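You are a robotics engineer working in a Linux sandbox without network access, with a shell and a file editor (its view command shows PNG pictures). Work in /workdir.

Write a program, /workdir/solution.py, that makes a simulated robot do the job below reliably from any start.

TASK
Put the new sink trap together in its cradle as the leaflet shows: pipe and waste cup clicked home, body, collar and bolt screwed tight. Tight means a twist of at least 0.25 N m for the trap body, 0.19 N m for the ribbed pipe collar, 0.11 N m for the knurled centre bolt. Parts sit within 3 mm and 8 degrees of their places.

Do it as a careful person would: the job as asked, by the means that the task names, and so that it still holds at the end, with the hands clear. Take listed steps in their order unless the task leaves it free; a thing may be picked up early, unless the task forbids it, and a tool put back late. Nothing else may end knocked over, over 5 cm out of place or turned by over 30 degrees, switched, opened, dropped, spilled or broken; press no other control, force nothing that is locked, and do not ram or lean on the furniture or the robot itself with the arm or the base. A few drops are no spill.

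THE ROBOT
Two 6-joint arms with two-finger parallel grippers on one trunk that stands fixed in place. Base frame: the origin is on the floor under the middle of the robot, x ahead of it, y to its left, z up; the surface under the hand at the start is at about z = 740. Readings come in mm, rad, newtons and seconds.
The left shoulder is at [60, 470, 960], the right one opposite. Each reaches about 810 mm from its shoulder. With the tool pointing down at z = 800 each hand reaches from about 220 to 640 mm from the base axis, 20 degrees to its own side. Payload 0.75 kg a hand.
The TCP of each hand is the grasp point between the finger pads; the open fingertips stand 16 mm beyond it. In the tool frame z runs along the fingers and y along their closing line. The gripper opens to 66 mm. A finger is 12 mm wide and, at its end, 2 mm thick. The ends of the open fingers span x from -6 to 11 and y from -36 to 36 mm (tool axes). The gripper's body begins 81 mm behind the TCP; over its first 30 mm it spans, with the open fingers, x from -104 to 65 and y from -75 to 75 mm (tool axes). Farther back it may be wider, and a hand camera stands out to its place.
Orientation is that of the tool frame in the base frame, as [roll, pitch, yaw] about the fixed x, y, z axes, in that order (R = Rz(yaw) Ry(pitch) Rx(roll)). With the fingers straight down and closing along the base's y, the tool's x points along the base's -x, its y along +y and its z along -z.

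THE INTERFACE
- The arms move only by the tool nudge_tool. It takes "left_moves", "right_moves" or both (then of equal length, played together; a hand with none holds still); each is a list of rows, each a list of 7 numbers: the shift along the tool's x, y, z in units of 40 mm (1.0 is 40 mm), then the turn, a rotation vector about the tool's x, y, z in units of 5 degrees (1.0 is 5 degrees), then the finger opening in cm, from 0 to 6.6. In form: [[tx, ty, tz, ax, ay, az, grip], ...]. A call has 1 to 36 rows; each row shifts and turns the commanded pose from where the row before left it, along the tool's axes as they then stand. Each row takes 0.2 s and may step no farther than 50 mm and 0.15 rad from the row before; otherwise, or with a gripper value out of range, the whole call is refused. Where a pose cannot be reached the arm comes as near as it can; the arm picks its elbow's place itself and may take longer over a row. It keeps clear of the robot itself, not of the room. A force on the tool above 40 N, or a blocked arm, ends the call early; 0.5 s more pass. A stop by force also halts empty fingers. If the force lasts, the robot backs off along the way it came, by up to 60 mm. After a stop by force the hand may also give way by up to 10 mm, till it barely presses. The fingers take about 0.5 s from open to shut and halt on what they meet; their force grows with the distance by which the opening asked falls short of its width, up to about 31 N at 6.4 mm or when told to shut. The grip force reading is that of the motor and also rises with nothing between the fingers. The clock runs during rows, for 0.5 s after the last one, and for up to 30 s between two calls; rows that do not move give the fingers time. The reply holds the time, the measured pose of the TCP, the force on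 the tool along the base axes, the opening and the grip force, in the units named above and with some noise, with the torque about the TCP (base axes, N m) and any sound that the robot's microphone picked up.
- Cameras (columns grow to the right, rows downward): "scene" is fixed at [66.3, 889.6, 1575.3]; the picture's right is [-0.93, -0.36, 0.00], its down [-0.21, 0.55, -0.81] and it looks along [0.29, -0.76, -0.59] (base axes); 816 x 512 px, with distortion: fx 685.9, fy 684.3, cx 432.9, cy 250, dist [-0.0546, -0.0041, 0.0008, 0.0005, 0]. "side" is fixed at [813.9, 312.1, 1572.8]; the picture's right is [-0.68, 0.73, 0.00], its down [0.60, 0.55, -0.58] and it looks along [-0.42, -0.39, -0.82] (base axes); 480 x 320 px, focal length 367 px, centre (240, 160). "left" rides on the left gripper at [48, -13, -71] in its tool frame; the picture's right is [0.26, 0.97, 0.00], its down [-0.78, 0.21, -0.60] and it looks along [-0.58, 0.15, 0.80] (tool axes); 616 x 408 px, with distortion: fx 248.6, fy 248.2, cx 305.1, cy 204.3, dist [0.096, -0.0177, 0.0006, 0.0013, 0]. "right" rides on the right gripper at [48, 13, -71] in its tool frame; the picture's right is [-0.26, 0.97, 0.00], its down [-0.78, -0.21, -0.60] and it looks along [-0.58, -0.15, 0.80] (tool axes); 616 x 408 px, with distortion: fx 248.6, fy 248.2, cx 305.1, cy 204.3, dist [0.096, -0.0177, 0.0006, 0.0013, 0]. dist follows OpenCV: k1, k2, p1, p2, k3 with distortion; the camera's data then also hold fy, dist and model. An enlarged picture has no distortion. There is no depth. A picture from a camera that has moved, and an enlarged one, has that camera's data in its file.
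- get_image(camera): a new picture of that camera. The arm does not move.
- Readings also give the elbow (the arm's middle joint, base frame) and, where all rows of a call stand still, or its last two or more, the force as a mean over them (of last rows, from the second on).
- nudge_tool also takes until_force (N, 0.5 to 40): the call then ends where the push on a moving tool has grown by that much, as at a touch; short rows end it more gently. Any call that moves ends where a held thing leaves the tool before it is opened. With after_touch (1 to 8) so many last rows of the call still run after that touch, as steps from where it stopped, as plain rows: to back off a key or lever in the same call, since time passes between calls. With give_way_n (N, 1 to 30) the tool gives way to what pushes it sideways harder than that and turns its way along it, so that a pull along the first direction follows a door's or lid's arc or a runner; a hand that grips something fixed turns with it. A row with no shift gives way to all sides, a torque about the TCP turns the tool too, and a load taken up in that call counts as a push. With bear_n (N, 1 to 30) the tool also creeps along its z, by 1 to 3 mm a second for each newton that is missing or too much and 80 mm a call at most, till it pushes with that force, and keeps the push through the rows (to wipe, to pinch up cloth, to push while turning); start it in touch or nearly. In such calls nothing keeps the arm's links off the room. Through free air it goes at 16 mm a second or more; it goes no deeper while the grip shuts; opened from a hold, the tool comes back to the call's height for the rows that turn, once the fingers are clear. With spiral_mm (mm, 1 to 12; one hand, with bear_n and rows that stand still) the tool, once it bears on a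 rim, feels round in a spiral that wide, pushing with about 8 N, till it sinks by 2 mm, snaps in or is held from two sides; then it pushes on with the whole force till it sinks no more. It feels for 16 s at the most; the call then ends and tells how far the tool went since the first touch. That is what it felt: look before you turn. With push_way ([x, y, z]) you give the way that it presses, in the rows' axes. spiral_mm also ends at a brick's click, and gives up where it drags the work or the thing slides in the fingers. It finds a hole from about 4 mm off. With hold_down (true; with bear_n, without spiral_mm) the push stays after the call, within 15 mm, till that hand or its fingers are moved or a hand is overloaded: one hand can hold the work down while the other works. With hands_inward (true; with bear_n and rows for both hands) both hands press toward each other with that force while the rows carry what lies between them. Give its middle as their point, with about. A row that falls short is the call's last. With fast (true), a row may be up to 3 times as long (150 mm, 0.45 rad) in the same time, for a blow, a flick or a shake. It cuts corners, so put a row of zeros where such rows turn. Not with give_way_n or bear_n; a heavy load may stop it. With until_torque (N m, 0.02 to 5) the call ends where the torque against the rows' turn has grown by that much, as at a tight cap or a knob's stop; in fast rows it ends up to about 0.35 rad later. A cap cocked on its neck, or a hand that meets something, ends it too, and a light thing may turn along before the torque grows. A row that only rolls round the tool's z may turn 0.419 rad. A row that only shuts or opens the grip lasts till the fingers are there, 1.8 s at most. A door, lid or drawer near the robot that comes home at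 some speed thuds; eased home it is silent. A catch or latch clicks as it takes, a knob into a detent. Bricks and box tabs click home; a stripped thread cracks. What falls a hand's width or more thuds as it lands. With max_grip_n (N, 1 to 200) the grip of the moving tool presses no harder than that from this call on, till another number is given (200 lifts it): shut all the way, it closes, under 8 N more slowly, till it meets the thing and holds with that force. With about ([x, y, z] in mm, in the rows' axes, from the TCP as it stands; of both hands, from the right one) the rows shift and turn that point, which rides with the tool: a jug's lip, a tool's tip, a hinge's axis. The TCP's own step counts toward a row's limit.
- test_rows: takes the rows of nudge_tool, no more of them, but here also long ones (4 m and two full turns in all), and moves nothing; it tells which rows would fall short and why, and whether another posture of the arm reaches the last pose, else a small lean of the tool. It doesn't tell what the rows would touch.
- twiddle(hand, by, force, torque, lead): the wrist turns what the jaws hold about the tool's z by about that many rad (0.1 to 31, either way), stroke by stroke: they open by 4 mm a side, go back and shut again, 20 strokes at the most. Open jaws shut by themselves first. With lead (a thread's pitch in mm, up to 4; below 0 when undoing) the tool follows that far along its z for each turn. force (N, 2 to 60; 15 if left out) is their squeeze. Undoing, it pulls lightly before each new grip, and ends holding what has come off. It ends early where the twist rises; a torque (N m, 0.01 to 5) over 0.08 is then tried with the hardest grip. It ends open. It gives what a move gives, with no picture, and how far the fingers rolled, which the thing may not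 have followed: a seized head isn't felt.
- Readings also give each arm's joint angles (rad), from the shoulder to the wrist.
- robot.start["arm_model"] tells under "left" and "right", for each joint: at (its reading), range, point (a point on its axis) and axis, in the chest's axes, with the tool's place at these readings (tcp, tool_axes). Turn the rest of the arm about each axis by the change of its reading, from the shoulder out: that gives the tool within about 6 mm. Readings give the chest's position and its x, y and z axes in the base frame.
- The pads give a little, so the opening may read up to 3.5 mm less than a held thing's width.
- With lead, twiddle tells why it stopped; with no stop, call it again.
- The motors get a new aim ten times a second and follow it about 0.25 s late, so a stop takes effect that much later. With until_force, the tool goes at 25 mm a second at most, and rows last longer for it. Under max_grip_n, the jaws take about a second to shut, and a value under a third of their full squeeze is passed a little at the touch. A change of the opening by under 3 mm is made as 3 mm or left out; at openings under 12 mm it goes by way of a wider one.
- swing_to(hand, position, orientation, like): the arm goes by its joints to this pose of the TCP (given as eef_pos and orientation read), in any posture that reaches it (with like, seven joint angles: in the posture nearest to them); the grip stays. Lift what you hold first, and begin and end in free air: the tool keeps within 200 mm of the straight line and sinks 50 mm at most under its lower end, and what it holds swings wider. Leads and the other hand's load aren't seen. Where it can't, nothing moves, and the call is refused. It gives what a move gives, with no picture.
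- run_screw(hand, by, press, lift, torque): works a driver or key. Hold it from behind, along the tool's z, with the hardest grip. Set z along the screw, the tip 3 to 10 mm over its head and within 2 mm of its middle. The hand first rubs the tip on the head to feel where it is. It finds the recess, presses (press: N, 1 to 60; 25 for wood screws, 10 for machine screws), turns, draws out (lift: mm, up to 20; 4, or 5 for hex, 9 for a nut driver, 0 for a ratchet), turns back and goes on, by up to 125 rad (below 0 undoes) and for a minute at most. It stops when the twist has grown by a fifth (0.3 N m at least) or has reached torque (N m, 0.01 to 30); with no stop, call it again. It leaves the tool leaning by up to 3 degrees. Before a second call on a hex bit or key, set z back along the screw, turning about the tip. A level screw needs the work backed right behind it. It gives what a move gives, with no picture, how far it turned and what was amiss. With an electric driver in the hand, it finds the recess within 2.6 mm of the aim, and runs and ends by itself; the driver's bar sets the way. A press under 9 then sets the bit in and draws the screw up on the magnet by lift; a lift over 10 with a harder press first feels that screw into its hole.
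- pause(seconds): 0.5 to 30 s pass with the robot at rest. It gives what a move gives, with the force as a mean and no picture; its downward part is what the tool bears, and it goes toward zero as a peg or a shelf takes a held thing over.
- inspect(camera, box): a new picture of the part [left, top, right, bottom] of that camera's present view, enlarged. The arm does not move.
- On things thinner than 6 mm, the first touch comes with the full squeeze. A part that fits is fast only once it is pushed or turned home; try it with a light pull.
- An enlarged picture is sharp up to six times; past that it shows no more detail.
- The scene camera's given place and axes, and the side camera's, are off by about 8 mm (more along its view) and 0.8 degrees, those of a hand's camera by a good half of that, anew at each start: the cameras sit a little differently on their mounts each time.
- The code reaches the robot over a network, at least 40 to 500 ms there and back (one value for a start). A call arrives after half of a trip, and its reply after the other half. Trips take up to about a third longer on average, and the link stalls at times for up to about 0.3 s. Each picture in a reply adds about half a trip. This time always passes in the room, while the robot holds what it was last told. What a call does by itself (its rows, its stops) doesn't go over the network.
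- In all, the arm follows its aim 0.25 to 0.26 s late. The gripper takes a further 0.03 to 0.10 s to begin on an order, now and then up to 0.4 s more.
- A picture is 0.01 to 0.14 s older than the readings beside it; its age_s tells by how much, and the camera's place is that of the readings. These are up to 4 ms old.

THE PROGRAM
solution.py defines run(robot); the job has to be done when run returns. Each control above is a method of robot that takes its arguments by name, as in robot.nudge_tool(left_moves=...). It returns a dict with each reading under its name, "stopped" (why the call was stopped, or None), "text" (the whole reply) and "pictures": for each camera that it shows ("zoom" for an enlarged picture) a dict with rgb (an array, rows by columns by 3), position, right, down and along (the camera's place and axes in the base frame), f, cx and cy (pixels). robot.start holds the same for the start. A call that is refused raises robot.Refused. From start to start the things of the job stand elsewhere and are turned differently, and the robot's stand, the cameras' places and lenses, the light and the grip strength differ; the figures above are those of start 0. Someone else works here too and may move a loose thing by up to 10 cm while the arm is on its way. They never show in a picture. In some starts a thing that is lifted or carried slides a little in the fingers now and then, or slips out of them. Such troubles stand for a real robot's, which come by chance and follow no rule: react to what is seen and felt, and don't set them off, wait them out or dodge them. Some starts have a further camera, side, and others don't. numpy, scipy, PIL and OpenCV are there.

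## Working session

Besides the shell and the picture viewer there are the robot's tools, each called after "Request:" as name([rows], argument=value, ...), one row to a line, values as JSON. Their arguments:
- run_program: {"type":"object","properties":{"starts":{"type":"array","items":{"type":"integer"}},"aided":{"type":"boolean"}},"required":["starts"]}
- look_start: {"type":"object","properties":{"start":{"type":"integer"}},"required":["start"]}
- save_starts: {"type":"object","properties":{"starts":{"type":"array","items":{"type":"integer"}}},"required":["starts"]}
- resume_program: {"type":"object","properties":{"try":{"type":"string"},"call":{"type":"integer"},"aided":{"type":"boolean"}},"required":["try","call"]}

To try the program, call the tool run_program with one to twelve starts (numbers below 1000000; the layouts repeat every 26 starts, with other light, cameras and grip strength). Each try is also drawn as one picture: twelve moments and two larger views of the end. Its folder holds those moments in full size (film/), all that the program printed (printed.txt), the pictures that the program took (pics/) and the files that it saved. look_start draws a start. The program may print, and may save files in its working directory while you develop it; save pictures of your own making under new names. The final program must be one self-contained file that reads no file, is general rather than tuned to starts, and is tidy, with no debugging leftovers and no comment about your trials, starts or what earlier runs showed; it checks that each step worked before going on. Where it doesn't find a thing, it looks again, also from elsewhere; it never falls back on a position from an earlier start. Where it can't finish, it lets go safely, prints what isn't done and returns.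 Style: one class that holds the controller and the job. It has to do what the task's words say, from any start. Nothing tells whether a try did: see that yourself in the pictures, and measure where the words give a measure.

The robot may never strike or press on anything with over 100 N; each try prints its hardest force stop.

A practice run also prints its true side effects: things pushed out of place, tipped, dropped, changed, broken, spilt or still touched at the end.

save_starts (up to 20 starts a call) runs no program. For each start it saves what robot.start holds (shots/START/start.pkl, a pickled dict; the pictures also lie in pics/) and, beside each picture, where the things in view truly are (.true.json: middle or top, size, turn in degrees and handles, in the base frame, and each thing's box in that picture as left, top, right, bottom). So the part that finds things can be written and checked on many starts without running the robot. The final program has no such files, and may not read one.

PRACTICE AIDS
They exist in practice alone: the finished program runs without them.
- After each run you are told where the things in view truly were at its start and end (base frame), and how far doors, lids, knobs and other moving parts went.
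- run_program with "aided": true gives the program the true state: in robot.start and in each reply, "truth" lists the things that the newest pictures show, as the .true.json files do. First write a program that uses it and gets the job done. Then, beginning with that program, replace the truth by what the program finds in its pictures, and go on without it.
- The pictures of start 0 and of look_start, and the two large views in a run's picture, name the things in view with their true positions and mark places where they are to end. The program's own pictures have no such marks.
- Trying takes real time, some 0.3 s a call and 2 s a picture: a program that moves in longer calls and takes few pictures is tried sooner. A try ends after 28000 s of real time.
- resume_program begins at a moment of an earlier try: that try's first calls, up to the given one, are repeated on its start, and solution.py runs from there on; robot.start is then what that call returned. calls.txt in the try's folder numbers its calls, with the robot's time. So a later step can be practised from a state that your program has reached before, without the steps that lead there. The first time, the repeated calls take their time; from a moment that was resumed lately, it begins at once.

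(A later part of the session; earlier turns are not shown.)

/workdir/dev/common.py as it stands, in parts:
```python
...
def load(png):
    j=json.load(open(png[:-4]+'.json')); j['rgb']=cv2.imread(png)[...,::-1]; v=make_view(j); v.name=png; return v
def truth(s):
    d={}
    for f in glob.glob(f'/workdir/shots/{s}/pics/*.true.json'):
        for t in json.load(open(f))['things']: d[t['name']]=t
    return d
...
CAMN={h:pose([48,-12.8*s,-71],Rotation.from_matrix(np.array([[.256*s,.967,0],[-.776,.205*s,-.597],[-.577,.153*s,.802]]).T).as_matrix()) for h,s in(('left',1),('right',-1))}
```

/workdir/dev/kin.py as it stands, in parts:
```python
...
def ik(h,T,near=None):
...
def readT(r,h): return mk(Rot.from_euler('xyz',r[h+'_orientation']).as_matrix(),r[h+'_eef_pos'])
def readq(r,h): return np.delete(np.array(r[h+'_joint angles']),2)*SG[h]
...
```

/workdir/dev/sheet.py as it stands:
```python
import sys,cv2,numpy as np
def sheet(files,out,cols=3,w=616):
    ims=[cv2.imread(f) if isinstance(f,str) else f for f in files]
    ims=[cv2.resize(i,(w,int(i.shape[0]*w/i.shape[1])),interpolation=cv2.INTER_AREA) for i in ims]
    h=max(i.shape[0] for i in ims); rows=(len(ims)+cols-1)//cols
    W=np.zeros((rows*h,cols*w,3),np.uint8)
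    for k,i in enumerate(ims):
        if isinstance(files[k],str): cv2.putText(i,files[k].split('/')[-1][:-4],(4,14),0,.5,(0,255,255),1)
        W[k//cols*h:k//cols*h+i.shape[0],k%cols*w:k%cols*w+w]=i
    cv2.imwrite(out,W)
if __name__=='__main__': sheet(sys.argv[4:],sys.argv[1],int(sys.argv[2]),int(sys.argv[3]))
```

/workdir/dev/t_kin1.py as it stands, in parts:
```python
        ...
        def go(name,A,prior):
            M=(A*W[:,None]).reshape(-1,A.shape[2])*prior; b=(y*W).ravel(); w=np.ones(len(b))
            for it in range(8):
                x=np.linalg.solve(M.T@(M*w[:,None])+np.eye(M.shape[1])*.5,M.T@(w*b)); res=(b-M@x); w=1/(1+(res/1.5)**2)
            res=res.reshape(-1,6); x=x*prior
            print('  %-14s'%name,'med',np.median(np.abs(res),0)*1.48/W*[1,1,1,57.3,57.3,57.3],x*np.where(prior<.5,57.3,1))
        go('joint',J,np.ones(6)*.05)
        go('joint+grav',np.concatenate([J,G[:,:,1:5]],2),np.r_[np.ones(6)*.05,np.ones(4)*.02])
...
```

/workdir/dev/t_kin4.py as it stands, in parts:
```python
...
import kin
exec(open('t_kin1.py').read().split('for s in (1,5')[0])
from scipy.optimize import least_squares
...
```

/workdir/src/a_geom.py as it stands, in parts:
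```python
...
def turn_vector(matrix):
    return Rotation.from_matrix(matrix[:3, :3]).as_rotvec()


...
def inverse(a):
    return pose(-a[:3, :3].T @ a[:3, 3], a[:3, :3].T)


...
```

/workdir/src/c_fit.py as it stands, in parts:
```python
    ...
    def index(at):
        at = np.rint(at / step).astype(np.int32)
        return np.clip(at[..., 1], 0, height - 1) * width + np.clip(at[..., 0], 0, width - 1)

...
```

View /workdir/pics/a.png

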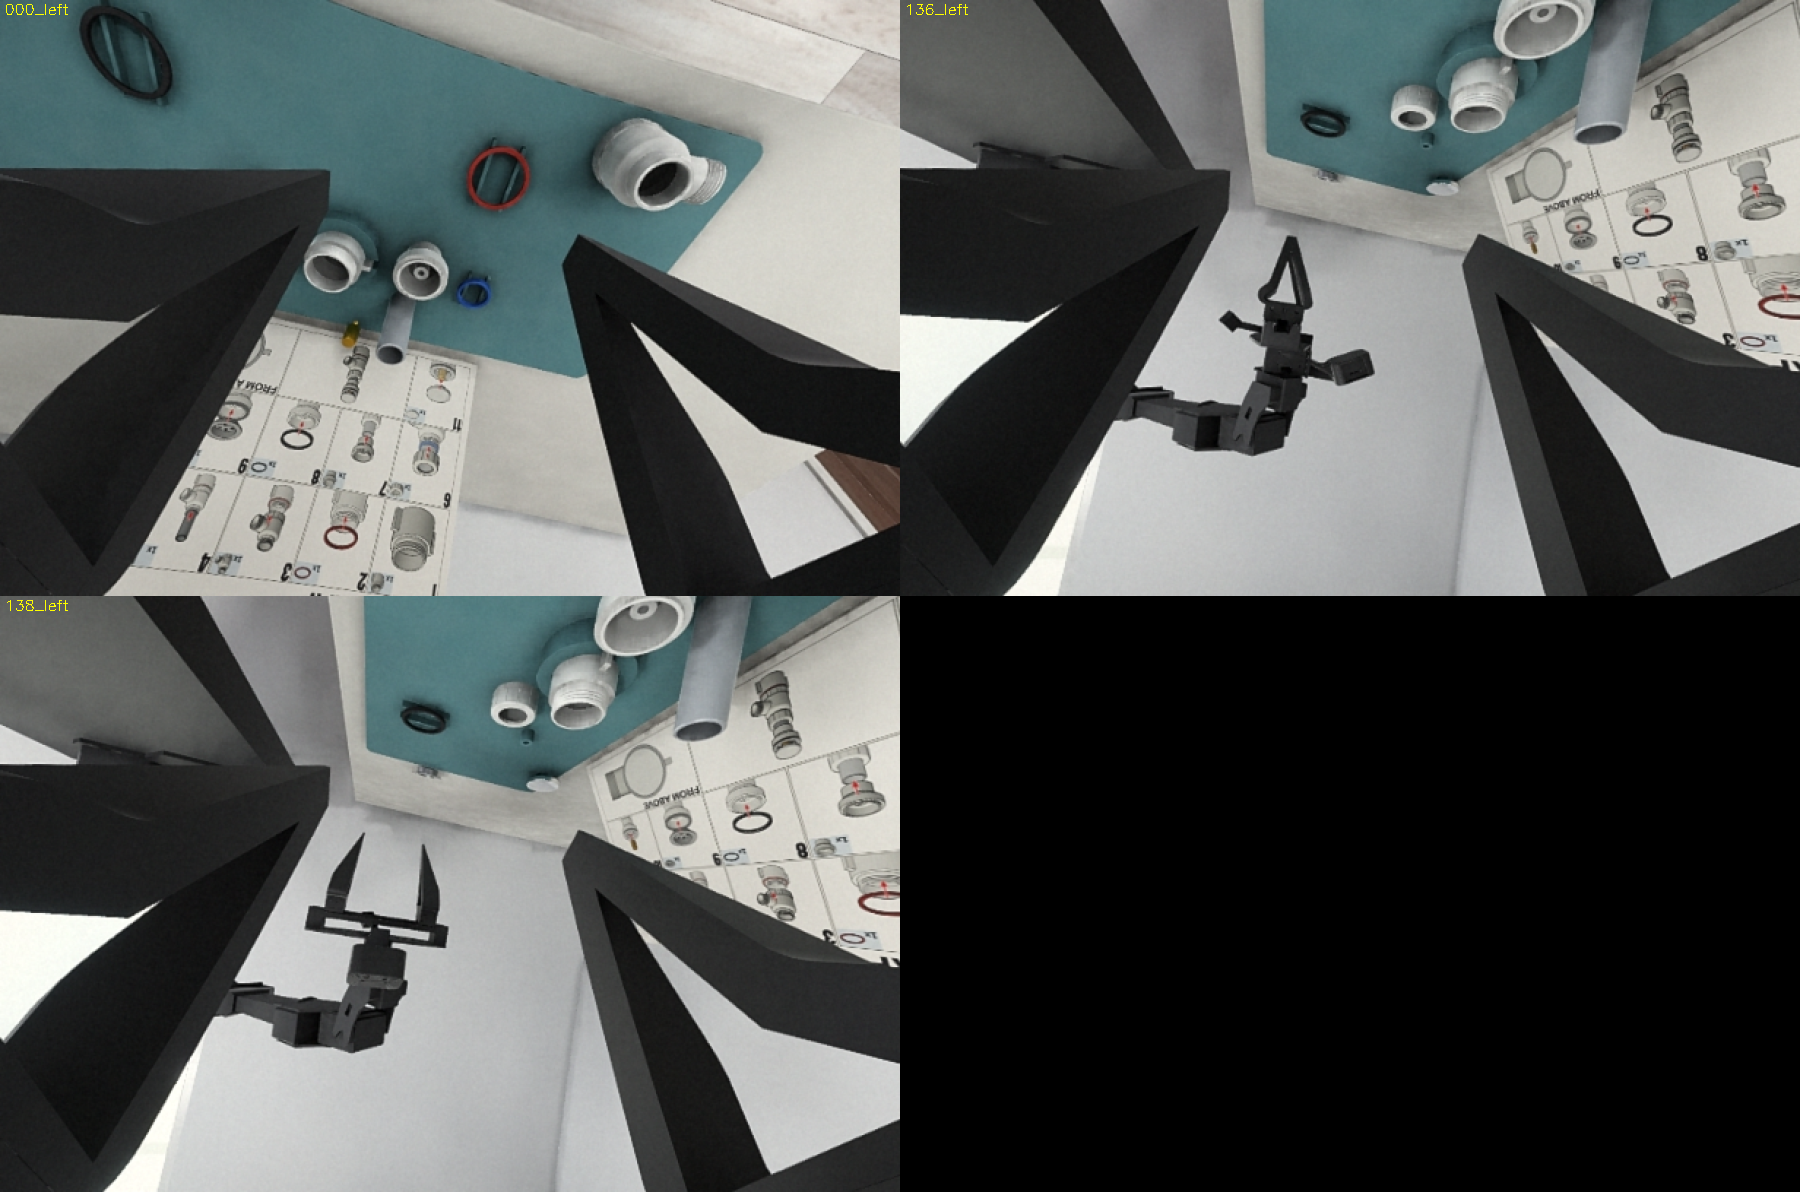

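```bash
cd /workdir/dev; cat > t.py <<'E'
from common import *
import kin
st,out=pickle.load(open(f'/workdir/runs/010_start31/data.pkl','rb'))
for i,o in enumerate(out):
    h=o['h']; r=o['r']; q=kin.readq(r,h); qc=kin.ik(h,o['cmd'],q)
    if np.abs(qc-q).max()>.07: print(i,o['tag'],h,q,qc,o['cmd'][:3,3],r['text'][:900])
for s in (1,5):
  D=pickle.load(open(f'kin_{s}.pkl','rb'))
  for h in CAMN:
    M=[inverse(kin.readT(r['reply'],h))@r['read'] for r in D if r['h']==h]; M=np.array([np.r_[m[:3,3],turn_vector(m)*1e3] for m in M]); print(s,h,M.mean(0),M.std(0))
E
python t.py; sed -n 1,14p ../runs/010_start31/calls.txt | cut -c1-200
```

```text
32 edge left [-0.61  0.32  1.58 -1.27  0.01  1.24] [-0.24  0.34  1.39 -0.74  1.02  1.22] [ 552.85  230.48 1036.77] t: 144.3
left_eef_pos: [569.1, 109.2, 1063.2]
left_orientation: [-3.029, 1.237, 2.641]
left_contact_force: [1.2, -1.3, -1.1]
left_ft_torque: [-0.02, 0.05, -0.06]
left_finger_gap: 66.1
left_grip_force: 0.0
left_joint angles: [0.614, 0.323, 0.0, 1.58, 1.274, 0.005, -1.237]
left_elbow: [184.0, 382.9, 1226.2]
right_eef_pos: [299.4, -400.1, 1046.1]
right_orientation: [-3.14, 0.085, 3.142]
right_contact_force: [0.4, 0.2, 0.1]
right_ft_torque: [0.03, 0.02, 0.01]
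right_finger_gap: 66.1
right_grip_force: 0.1
right_joint angles: [0.305, -0.415, 0.0, 2.03, -0.026, 1.445, 0.307]
right_elbow: [-3.1, -489.9, 1259.0]
left joints allow a turn about the tool's z of: [6.109, -5.934]
chest position: [-0.0, -0.0, 959.9]
chest axes: [[1.0, 0.0, 0.0], [0.0, 1.0, 0.0], [0.0, 0.0, 1.0]]
33 edge left [-0.62  0.28  1.58 -1.12 -0.    1.09] [-0.24  0.34  1.39 -0.74  1.02  1.22] [ 552.85  230.48 1036.77] t: 147.4
left_eef_pos: [564.4, 110.5, 1088.8]
left_orientation: [-3.063, 1.281, 2.608]
left_contact_force: [-1.9, 0.7, 0.1]
left_ft_torque: [0.03, -0.02, 0.08]
left_finger_gap: 66.1
left_grip_force: 0.1
left_joint angles: [0.62, 0.281, 0.0, 1.58, 1.117, -0.003, -1.093]
left_elbow: [173.9, 388.0, 1232.0]
right_eef_pos: [299.4, -400.1, 1046.1]
right_orientation: [-3.14, 0.085, 3.142]
right_contact_force: [-1.0, -0.3, -0.4]
right_ft_torque: [0.04, -0.05, 0.0]
right_finger_gap: 66.1
right_grip_force: 0.1
right_joint angles: [0.305, -0.415, 0.0, 2.03, -0.026, 1.445, 0.307]
right_elbow: [-4.1, -490.2, 1259.2]
left joints allow a turn about the tool's z of: [6.109, -5.934]
chest position: [-0.0, -0.0, 959.9]
chest axes: [[1.0, 0.0, 0.0], [0.0, 1.0, 0.0], [0.0, 0.0, 1.0]]
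1 left [-0.18 -0.16  0.44  0.23  0.18  1.04] [0.15 0.3  0.17 0.75 0.78 0.6 ]
1 right [-0.38 -0.29 -0.2   0.28 -0.03  1.29] [0.2  0.27 0.18 0.71 0.69 0.61]
5 left [ 0.39  0.45  0.33  0.96  1.02 -0.16] [0.4  0.17 0.28 0.75 0.95 0.52]
5 right [ 0.09  0.4  -0.54 -0.92  0.65  0.94] [0.35 0.26 0.17 0.61 0.86 0.56]
1 1.6 s swing_to
2 3.0 s swing_to
3 7.1 s nudge_tool
4 10.2 s nudge_tool
5 13.3 s nudge_tool
6 15.3 s nudge_tool
7 18.4 s nudge_tool
8 21.5 s nudge_tool
9 23.9 s nudge_tool
10 27.0 s nudge_tool
11 30.1 s nudge_tool
12 32.9 s nudge_tool
13 35.9 s nudge_tool
14 39.0 s nudge_tool
```

```bash
cd /workdir/dev; cat > t.py <<'E'
from common import *
import kin
for s in (31,0):
  st,out=pickle.load(open(f'/workdir/runs/010_start{s}/data.pkl','rb'))
  for i,o in enumerate(out):
    h=o['h']; r=o['r']; q=kin.readq(r,h); qc=kin.ik(h,o['cmd'],q)
    if 29<i<36: print(i,o['tag'],h,r['t'],q,qc,o['cmd'][:3,3],r[h+'_eef_pos'],r['stopped'])
E
python t.py; sed -n 44,54p ../runs/010_start31/calls.txt | cut -c1-200; cat ../runs/010_start31/printed.txt | tail -5
```

```text
30 edge left 135.6 [-0.88  0.28  1.71 -2.46 -0.7   2.07] [-0.87  0.24  1.7  -2.46 -0.7   2.08] [453.81 125.11 984.66] [450.0, 126.7, 958.0] None
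31 edge left 138.7 [-0.88  0.24  1.7  -2.46 -0.7   2.08] [-0.87  0.24  1.7  -2.46 -0.7   2.08] [453.81 125.11 984.66] [450.0, 122.3, 981.5] None
32 edge left 144.3 [-0.61  0.32  1.58 -1.27  0.01  1.24] [-0.24  0.34  1.39 -0.74  1.02  1.22] [ 552.85  230.48 1036.77] [569.1, 109.2, 1063.2] None
33 edge left 147.4 [-0.62  0.28  1.58 -1.12 -0.    1.09] [-0.24  0.34  1.39 -0.74  1.02  1.22] [ 552.85  230.48 1036.77] [564.4, 110.5, 1088.8] None
34 swing left 150.0 [-0.31 -0.4   2.02  0.03  1.44 -0.31] [-0.31 -0.42  2.03  0.03  1.44 -0.31] [ 300.  400. 1050.] [302.8, 397.7, 1044.9] None
35 swing right 151.7 [ 0.82  0.03  1.59 -0.07  1.47  0.82] [ 0.82  0.03  1.58 -0.07  1.47  0.83] [ 330. -200. 1050.] [328.6, -202.7, 1044.6] None
30 edge left 122.4 [-0.88  0.28  1.71 -2.46 -0.7   2.08] [-0.87  0.24  1.7  -2.46 -0.7   2.08] [453.81 125.11 984.66] [451.0, 127.6, 959.2] None
31 edge left 125.2 [-0.88  0.24  1.7  -2.48 -0.7   2.09] [-0.87  0.24  1.7  -2.46 -0.7   2.08] [453.81 125.11 984.66] [451.8, 124.9, 983.3] None
32 edge left 131.9 [-0.24  0.38  1.39 -0.74  1.02  1.22] [-0.24  0.34  1.39 -0.74  1.02  1.22] [ 552.85  230.48 1036.77] [555.4, 231.3, 1012.4] None
33 edge left 134.7 [-0.25  0.34  1.41 -0.74  1.01  1.22] [-0.24  0.34  1.39 -0.74  1.02  1.22] [ 552.85  230.48 1036.77] [549.7, 229.1, 1029.3] None
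34 swing left 136.6 [-0.31 -0.4   2.02  0.03  1.44 -0.31] [-0.31 -0.42  2.03  0.03  1.44 -0.31] [ 300.  400. 1050.] [302.9, 398.7, 1044.7] None
35 swing right 138.0 [ 0.82  0.03  1.59 -0.07  1.46  0.82] [ 0.82  0.03  1.58 -0.07  1.47  0.83] [ 330. -200. 1050.] [329.1, -202.9, 1044.8] None
44 128.4 s nudge_tool
45 132.3 s nudge_tool
46 135.6 s nudge_tool
47 138.7 s nudge_tool
48 141.1 s nudge_tool
49 144.3 s nudge_tool
50 147.4 s nudge_tool
51 150.0 s swing_to
52 151.7 s swing_to
53 154.3 s nudge_tool
54 157.4 s nudge_tool
right_grip_force: 0.1
right_joint angles: [0.309, -0.4, 0.0, 2.021, -0.024, 1.45, 0.311]
right_elbow: [0.9, -489.2, 1259.0]
chest position: [-0.0, -0.0, 959.9]
chest axes: [[1.0, -0.0001, 0.0], [0.0001, 1.0, 0.0], [0.0, 0.0, 1.0]]
```

View /workdir/runs/010_start31/film.png

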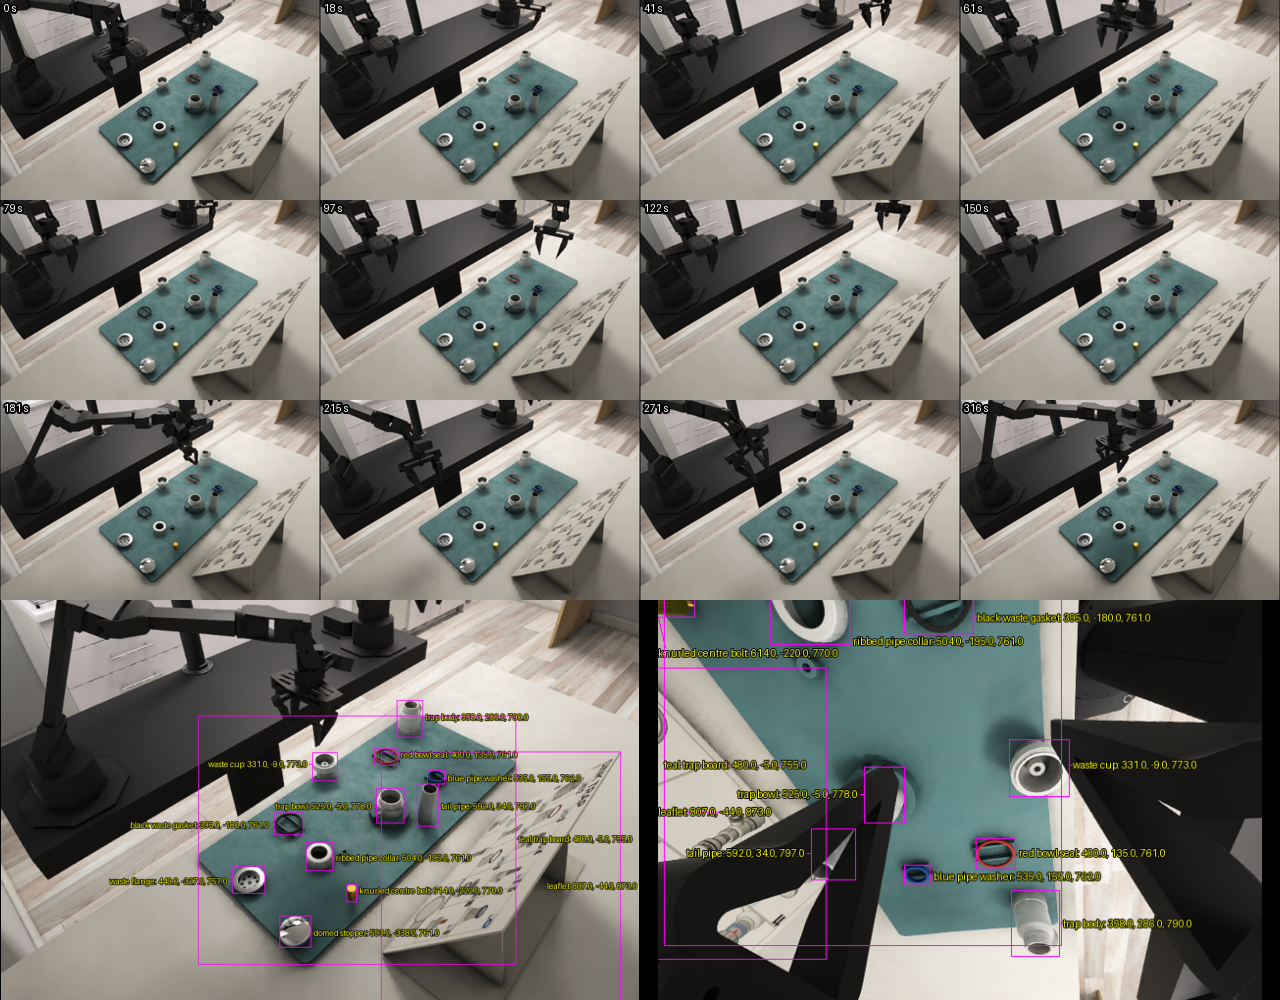

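```bash
cd /workdir/dev; python - <<'E'
s=open('t_kin1.py').read()
s=s[:s.index("        go('joint',J")]+'''        go('j+base',np.concatenate([J,Bb[:,:,:5]],2),np.r_[np.ones(6)*.05,6,6,6,.02,.02])
        go('j+b+t',np.concatenate([J,Bb[:,:,:5],Tt[:,:,:5]],2),np.r_[np.ones(6)*.05,6,6,6,.02,.02,1,1,1,.01,.01])
        go('j+b+t+g',np.concatenate([J,Bb[:,:,:5],Tt[:,:,:5],G[:,:,1:5]],2),np.r_[np.ones(6)*.05,6,6,6,.02,.02,1,1,1,.01,.01,np.ones(4)*.01])
        go('j+b3+t+g',np.concatenate([J,Bb[:,:,:3],Tt[:,:,:5],G[:,:,1:2]],2),np.r_[np.ones(6)*.05,6,6,6,1,1,1,.01,.01,.01])
'''
open('t.py','w').write(s)
E
python t.py | cut -c1-230
```

```text
1 left 22
  j+base         med [0.4  0.32 0.37 0.13 0.17 0.04] [ 0.28 -0.23 -0.26 -0.96  1.18  1.7   2.46  1.    0.02  0.29  0.24]
  j+b+t          med [0.27 0.3  0.28 0.05 0.06 0.05] [ 0.23  0.04 -0.34 -0.97  1.22  1.67  2.73  1.49 -1.38  0.01 -0.01  0.21 -0.17 -0.12 -0.08  0.24]
  j+b+t+g        med [0.28 0.34 0.29 0.04 0.07 0.05] [ 0.25  0.19 -0.2  -1.    1.24  1.69  2.47  1.64 -1.25  0.06 -0.01  0.21 -0.17 -0.21 -0.06  0.24 -0.01 -0.06 -0.08 -0.13]
  j+b3+t+g       med [0.27 0.31 0.33 0.03 0.07 0.05] [ 0.25  0.24 -0.4  -0.96  1.2   1.68  2.37  1.59 -0.93  0.19 -0.15 -0.06 -0.07  0.23 -0.02]
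1 right 22
  j+base         med [0.24 0.19 0.41 0.27 0.16 0.04] [-1.25  1.04 -0.17  3.52 -0.8   0.8  -4.09 -3.26 -2.48  0.79 -0.91]
  j+b+t          med [0.3  0.18 0.33 0.05 0.09 0.04] [-1.22  0.33 -0.1   3.52 -0.64  0.82 -3.04 -2.61 -1.16  0.18 -0.34  0.24  0.16 -0.42  0.08 -0.44]
  j+b+t+g        med [0.31 0.2  0.36 0.04 0.09 0.05] [-1.24  0.55  0.06  3.54 -0.66  0.79 -3.4  -2.76 -0.72  0.16 -0.35  0.18  0.15 -0.49  0.07 -0.45 -0.02 -0.07  0.03  0.01]
  j+b3+t+g       med [0.25 0.23 0.52 0.08 0.11 0.03] [-1.23  0.21 -0.17  3.43 -0.66  0.82 -3.47 -2.65 -0.42  0.17  0.1  -0.45  0.12 -0.49 -0.01]
5 left 22
  j+base         med [0.29 0.24 0.4  0.33 0.2  0.03] [-0.56  0.17 -0.34  1.73 -0.11 -0.62 -2.22 -1.45 -3.87 -0.41 -0.25]
  j+b+t          med [0.26 0.25 0.26 0.07 0.07 0.05] [-0.64 -0.65 -0.11  1.73 -0.05 -0.62 -0.57 -1.93 -1.47  0.21  0.49  0.17 -0.12 -0.3  -0.2  -0.53]
  j+b+t+g        med [0.23 0.29 0.25 0.07 0.07 0.05] [-0.62 -0.46 -0.27  1.72 -0.03 -0.6  -0.88 -1.8  -1.12  0.25  0.49  0.17 -0.13 -0.31 -0.17 -0.53 -0.02  0.03 -0.05 -0.2 ]
  j+b3+t+g       med [0.25 0.26 0.28 0.14 0.07 0.03] [-0.61  0.12 -0.17  1.61 -0.1  -0.59 -0.88 -1.59 -1.05  0.14 -0.18 -0.21 -0.11 -0.49 -0.03]
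5 right 16
  j+base         med [0.27 0.28 0.23 0.07 0.09 0.05] [ 1.09  0.51 -0.33 -3.9   0.54  0.23  0.46  3.55 -1.2  -0.3  -0.42]
  j+b+t          med [0.23 0.14 0.2  0.05 0.07 0.06] [ 1.13  0.59 -0.35 -3.88  0.58  0.25  1.08  3.31 -1.69 -0.17 -0.43  0.26  0.17 -0.23  0.15  0.05]
  j+b+t+g        med [0.24 0.18 0.22 0.05 0.06 0.06] [ 1.11  0.75 -0.3  -3.85  0.55  0.22  0.75  3.17 -1.4  -0.2  -0.45  0.27  0.19 -0.31  0.13  0.06 -0.01 -0.03 -0.11 -0.  ]
  j+b3+t+g       med [0.17 0.31 0.32 0.06 0.07 0.06] [ 1.17  0.44 -0.39 -4.25  0.52  0.36  0.46  3.69 -1.13  0.33  0.04 -0.41  0.24  0.04  0.01]
10 left 22
  j+base         med [0.42 0.35 0.34 0.13 0.11 0.11] [ 0.06 -0.32 -0.01 -1.04  2.05  3.54  7.98  3.01 -0.57 -0.14  0.36]
  j+b+t          med [0.21 0.21 0.33 0.07 0.07 0.06] [ 0.2  -0.29 -0.1  -1.05  2.12  3.62  7.49  2.06 -1.31 -0.07  0.22  0.51 -0.16 -0.2   0.25  0.06]
  j+b+t+g        med [0.24 0.21 0.26 0.06 0.06 0.05] [ 0.2  -0.2  -0.03 -1.07  2.14  3.63  7.34  2.16 -1.24 -0.04  0.23  0.51 -0.18 -0.24  0.25  0.06 -0.01 -0.03 -0.05 -0.1 ]
  j+b3+t+g       med [0.24 0.21 0.37 0.07 0.06 0.05] [ 0.22  0.02 -0.13 -1.17  2.1   3.66  7.3   2.24 -1.05  0.46 -0.22 -0.12  0.33  0.06 -0.02]
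10 right 22
  j+base         med [0.25 0.33 0.31 0.15 0.23 0.04] [ 0.48  1.51  0.04 -1.9  -0.75 -0.95 -3.19  1.54 -2.35  0.8  -1.29]
  j+b+t          med [0.28 0.29 0.33 0.06 0.05 0.03] [ 0.51  0.19  0.29 -1.87 -0.68 -0.93 -1.61  2.46 -0.37 -0.26 -0.44  0.39  0.31  0.    0.01 -0.48]
  j+b+t+g        med [0.28 0.31 0.34 0.04 0.06 0.03] [ 0.5   0.36  0.44 -1.87 -0.67 -0.94 -1.99  2.28 -0.14 -0.29 -0.43  0.39  0.3  -0.13 -0.01 -0.48 -0.01 -0.07 -0.1  -0.06]
  j+b3+t+g       med [0.22 0.26 1.02 0.06 0.08 0.06] [ 0.51  0.24  0.11 -2.26 -0.66 -0.88 -2.97  2.63  0.12  0.28  0.03 -0.    0.15 -0.48  0.  ]
15 left 22
  j+base         med [0.27 0.17 0.36 0.06 0.11 0.08] [-0.56  0.44  0.34  1.74  0.19 -4.57  2.83 -1.58 -0.84 -0.06 -0.66]
  j+b+t          med [0.2  0.29 0.37 0.05 0.07 0.07] [-0.53  0.26  0.38  1.74  0.22 -4.55  3.01 -2.1  -0.61  0.1  -0.57  0.23 -0.08 -0.16  0.07 -0.1 ]
  j+b+t+g        med [0.22 0.3  0.29 0.06 0.08 0.06] [-0.51  0.45  0.34  1.72  0.24 -4.53  2.66 -1.95 -0.36  0.16 -0.57  0.25 -0.09 -0.22  0.1  -0.1  -0.02 -0.01 -0.09 -0.18]
  j+b3+t+g       med [0.35 0.33 0.99 0.08 0.06 0.11] [-0.54 -0.01  0.26  2.07  0.24 -4.59  2.24 -2.37 -0.13  0.28  0.1  -0.13 -0.09 -0.13  0.01]
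15 right 22
  j+base         med [0.32 0.33 0.41 0.11 0.06 0.04] [ 0.65  0.09 -0.19 -2.3   3.69 -1.78 11.3   1.98 -2.14 -0.35 -0.16]
  j+b+t          med [0.28 0.24 0.35 0.08 0.07 0.07] [ 0.71  0.11 -0.18 -2.27  3.74 -1.76 12.12  1.67 -2.21 -0.26 -0.12  0.18  0.26 -0.07  0.18  0.01]
  j+b+t+g        med [0.19 0.24 0.27 0.07 0.07 0.07] [ 0.66  0.57 -0.2  -2.22  3.7  -1.82 11.33  1.39 -1.14 -0.31 -0.15  0.02  0.25 -0.12  0.15 -0.04 -0.04 -0.03  0.15 -0.07]
  j+b3+t+g       med [0.29 0.23 0.64 0.04 0.08 0.05] [ 0.71  0.54 -0.3  -2.49  3.65 -1.73 11.17  1.67 -1.09  0.15  0.14 -0.17  0.25  0.01 -0.02]
```

```bash
cd /workdir; f=$(ls runs/007_start0/pics/*zoom.json | head -1); cat $f | tr -d ' \n'; echo; cat runs/007_start0/pics/000_left.json | tr -d ' \n'; echo; ls runs/007_start0/pics | head -30 | tr '\n' ' '; cat dev/bundle.py | head -70
cd dev; cat > t.py <<'E'
from common import *
for s in range(26):
    tr=truth(s); b=tr.get('trap bowl'); 
    if b is None: print(s,'nobowl'); continue
    c=np.array(b['centre'][:2]); 
    print(s,c,' '.join('%s(%d,%d%s)'%(k.split()[-1][:4],*t['centre'][:2],' T%d'%t['tilt'] if t['tilt'] else '') for k,t in sorted(tr.items(),key=lambda kv:kv[0].split()[-1]) if k.split()[-1] in('body','pipe','collar','cup','flange','bolt','stopper','leaflet')))
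E
python t.py
```

```text
{"position":[374.0,-377.4,952.0],"right":[0.0564,0.9977,0.038],"down":[0.7339,-0.0672,0.6759],"along":[0.6769,-0.0103,-0.736],"f":710.8,"cx":346.7,"cy":547.9,"age_s":0.034}
{"position":[295.3,76.7,1107.7],"right":[-0.2582,0.966,0.0131],"down":[0.779,0.2002,0.5942],"along":[0.5714,0.1636,-0.8043],"f":248.6,"cx":305.1,"cy":204.3,"fy":248.2,"dist":[0.096,-0.0177,0.0006,0.0013,0],"model":"radial","age_s":0.043}
000_left.json 000_left.png 000_right.json 000_right.png 000_scene.json 000_scene.png 000_side.json 000_side.png 004_right.json 004_right.png 005_zoom.json 005_zoom.png 008_right.json 008_right.png 009_zoom.json 009_zoom.png 011_right.json 011_right.png 012_zoom.json 012_zoom.png 017_right.json 017_right.png 018_zoom.json 018_zoom.png 021_right.json 021_right.png 022_zoom.json 022_zoom.png 026_right.json 026_right.png from common import *
def bundle(fn,p,psig,groups,iters=8,widths=(.9,.7,.5,.4,.3,.25,.2,.2),verbose=True,spacing=1.2):
    """groups: Record(pose,loose,centre,views=[(view,arg)],others)"""
    p=np.array(p,float); p0=p.copy(); psig=np.array(psig,float)*np.ones(len(p)); free=np.nonzero(psig>0)[0]
    for g in groups:
        if not hasattr(g,'base'): g.base=g.pose; 
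        g.about=carry(g.base,g.centre)
        g.state=np.linalg.lstsq(g.loose,np.r_[carry(g.pose,g.centre)-g.about,turn_vector(g.pose[:3,:3]@g.base[:3,:3].T)],rcond=1e-6)[0]
    for it in range(iters):
        w=widths[min(it,len(widths)-1)]; n=len(free); N=n+6*len(groups)
        H=np.eye(N); b=np.r_[-(p-p0)[free]/psig[free],np.concatenate([-g.state for g in groups])]
        for gi,g in enumerate(groups):
            g.pose=moved(g.base,g.loose@g.state,g.about); pivot=carry(g.pose,g.centre); sc=[]; rs=[]
            for v,arg in g.views:
                oth=getattr(v,'others',())
                size=pixel_size(v,getattr(g,'near',pivot)); e=outline(placed(fn(p,arg),g.pose),v,spacing,oth)
                if len(e.points)<5: continue
                J=np.zeros((len(e.points),n))
                for k,i in enumerate(free):
                    for eps in (1e-4,-1e-4,1e-6,-1e-6):
                        q=p.copy(); q[i]+=eps; e2=outline(placed(fn(q,arg),g.pose),v,spacing,oth)
                        if len(e2.points)==len(e.points) and np.abs(e2.points-e.points).max()<.05:
                            J[:,k]=((e2.pixels-e.pixels)*e.across).sum(1)/eps*psig[i]; break
                step=max(.8,.55*w/size); st,sl=edge_strength(v,e,step,6)
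                l,m,r=sl[:,:-2],sl[:,1:-1],sl[:,2:]; peak=(m>=l)&(m>r)
                where=np.arange(-5,6)+np.where(peak,(l-r)/np.minimum(2*(l-2*m+r),-1e-6),0)
                votes=peak*st[:,1:-1]*np.sqrt(m/(sl.max(1,keepdims=True)+1e-6))*np.exp(-.5*(where/1.6)**2); pk=votes.argmax(1); rows=np.arange(len(pk))
                t=votes[rows,pk]; d=where[rows,pk]
                A=np.c_[J,(motion(v,e,pivot)*e.across[...,None]).sum(1)@g.loose]/step
                idx=np.r_[np.arange(n),n+6*gi+np.arange(6)]
                H[np.ix_(idx,idx)]+=A.T@(A*t[:,None]); b[idx]+=A.T@(t*d)
                sc.append(t.mean()); rs.append(np.sqrt((t*d*d).sum()/t.sum())*step)
            g.score=np.mean(sc); g.rms=np.mean(rs)
        x=np.linalg.solve(H,b); p[free]+=x[:n]*psig[free]
        for gi,g in enumerate(groups): g.state=g.state+x[n+6*gi:n+6*gi+6]; g.pose=moved(g.base,g.loose@g.state,g.about)
    sd=np.zeros(len(p)); sd[free]=np.sqrt(np.diag(np.linalg.inv(H))[:n])*psig[free]
    if verbose: print('p',p,'\nsd',sd,'\nscore',np.array([g.score for g in groups]),'\nrms',np.array([g.rms for g in groups]))
    return p
0 [525.  -5.] body(351,257) bolt(635,23) coll(489,-90) cup(511,87) flan(432,-384 T16) pipe(581,76) stop(621,-272)
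1 [525.  45.] body(512,308) bolt(604,-26) coll(492,-49) cup(339,-9) flan(453,-320 T30) leaf(775,-37) pipe(621,219) stop(584,-226)
2 [525.  -5.] body(385,298) bolt(608,-62) coll(509,-93) cup(326,-70) flan(308,-271 T25) pipe(527,92) stop(577,-217)
3 [525.  -5.] body(463,331) bolt(616,-15) coll(306,-230 T18) cup(418,-274) flan(511,-244) pipe(564,322) stop(593,-302)
4 [475.  45.] body(369,415 T15) bolt(570,210) coll(311,295) cup(423,-292) flan(469,-149) leaf(751,154) pipe(572,128) stop(563,-48)
5 [525.  -5.] body(358,286) bolt(614,-220) coll(504,-195) cup(331,-9) flan(449,-327) pipe(592,34) stop(593,-338)
6 [ 525. -105.] body(425,311 T93) bolt(615,-240) coll(341,-94) cup(384,-208) flan(457,-378) pipe(598,119) stop(613,-106)
7 [ 475. -105.] body(293,162) bolt(551,-103) coll(384,-96) cup(467,-225) flan(361,-469 T29) pipe(546,242) stop(544,-417)
8 [525.  45.] body(346,392) bolt(543,-126) coll(309,-153 T21) cup(379,-275) flan(507,-281) pipe(605,118) stop(610,-103)
9 [525.  -5.] body(346,309) bolt(636,70) coll(310,78 T22) cup(375,-46) flan(516,-369 T30) pipe(526,90) stop(597,-120)
10 [525.  95.] body(334,380) bolt(587,7) coll(407,139) cup(324,52) flan(445,-233) pipe(620,258) stop(604,139)
11 [525.  -5.] body(357,271) bolt(580,69) coll(341,-60) cup(478,-168) flan(308,-322 T25) pipe(615,146) stop(605,-234)
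12 [525.  95.] body(377,125) bolt(623,208) coll(308,327 T20) cup(316,-53) flan(448,-241) pipe(626,109) stop(536,-105)
13 [525.  95.] body(341,374) bolt(597,-46) coll(502,-80) cup(316,-52) flan(401,-256) pipe(604,121) stop(600,-219)
14 [525. -55.] body(332,262) bolt(619,-141) coll(431,-27) cup(404,160) flan(325,-329) pipe(570,184) stop(594,-355)
15 [525.  -5.] body(496,321) bolt(632,-114) coll(444,-57) cup(332,-78) flan(453,-337) pipe(613,289) stop(608,-321)
16 [525.  -5.] body(453,239) bolt(583,-101) coll(322,113) cup(353,-22) flan(349,-276) pipe(562,89) stop(585,-175)
17 [ 475. -155.] body(434,182) bolt(557,-102) coll(386,-94) cup(284,79) flan(391,-536 T12) leaf(716,-167) pipe(554,-33) stop(516,-331)
18 [525.  95.] body(362,374) bolt(552,-90) coll(451,9) cup(349,44) flan(434,-229) pipe(585,351) stop(526,-199)
19 [525.  95.] body(336,340) bolt(576,45) coll(426,78) cup(520,-234) flan(403,-216) pipe(586,130) stop(622,-101)
20 [525.  45.] body(331,301) bolt(598,16) coll(478,357) cup(440,-8) flan(427,-265) pipe(589,203) stop(535,-168)
21 [525. -55.] body(516,295) bolt(637,-131) coll(427,-40) cup(326,-103) flan(432,-384) leaf(765,-56) pipe(531,166) stop(542,-152)
22 [525.  -5.] body(365,304) bolt(528,-331) coll(310,200 T22) cup(516,-259) flan(382,-74) pipe(629,267) stop(598,-131)
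23 [525.  45.] body(433,379) bolt(580,76) coll(525,285) cup(484,-351 T74) flan(449,-206) pipe(532,376) stop(581,-250)
24 [ 525. -105.] body(424,235) bolt(605,-147) coll(304,15 T17) cup(425,-72) flan(509,-224) pipe(538,236) stop(626,-240)
25 [475.  95.] body(431,436) bolt(553,-186) coll(459,-11) cup(461,179) flan(426,-189) pipe(552,346) stop(543,-119)
```

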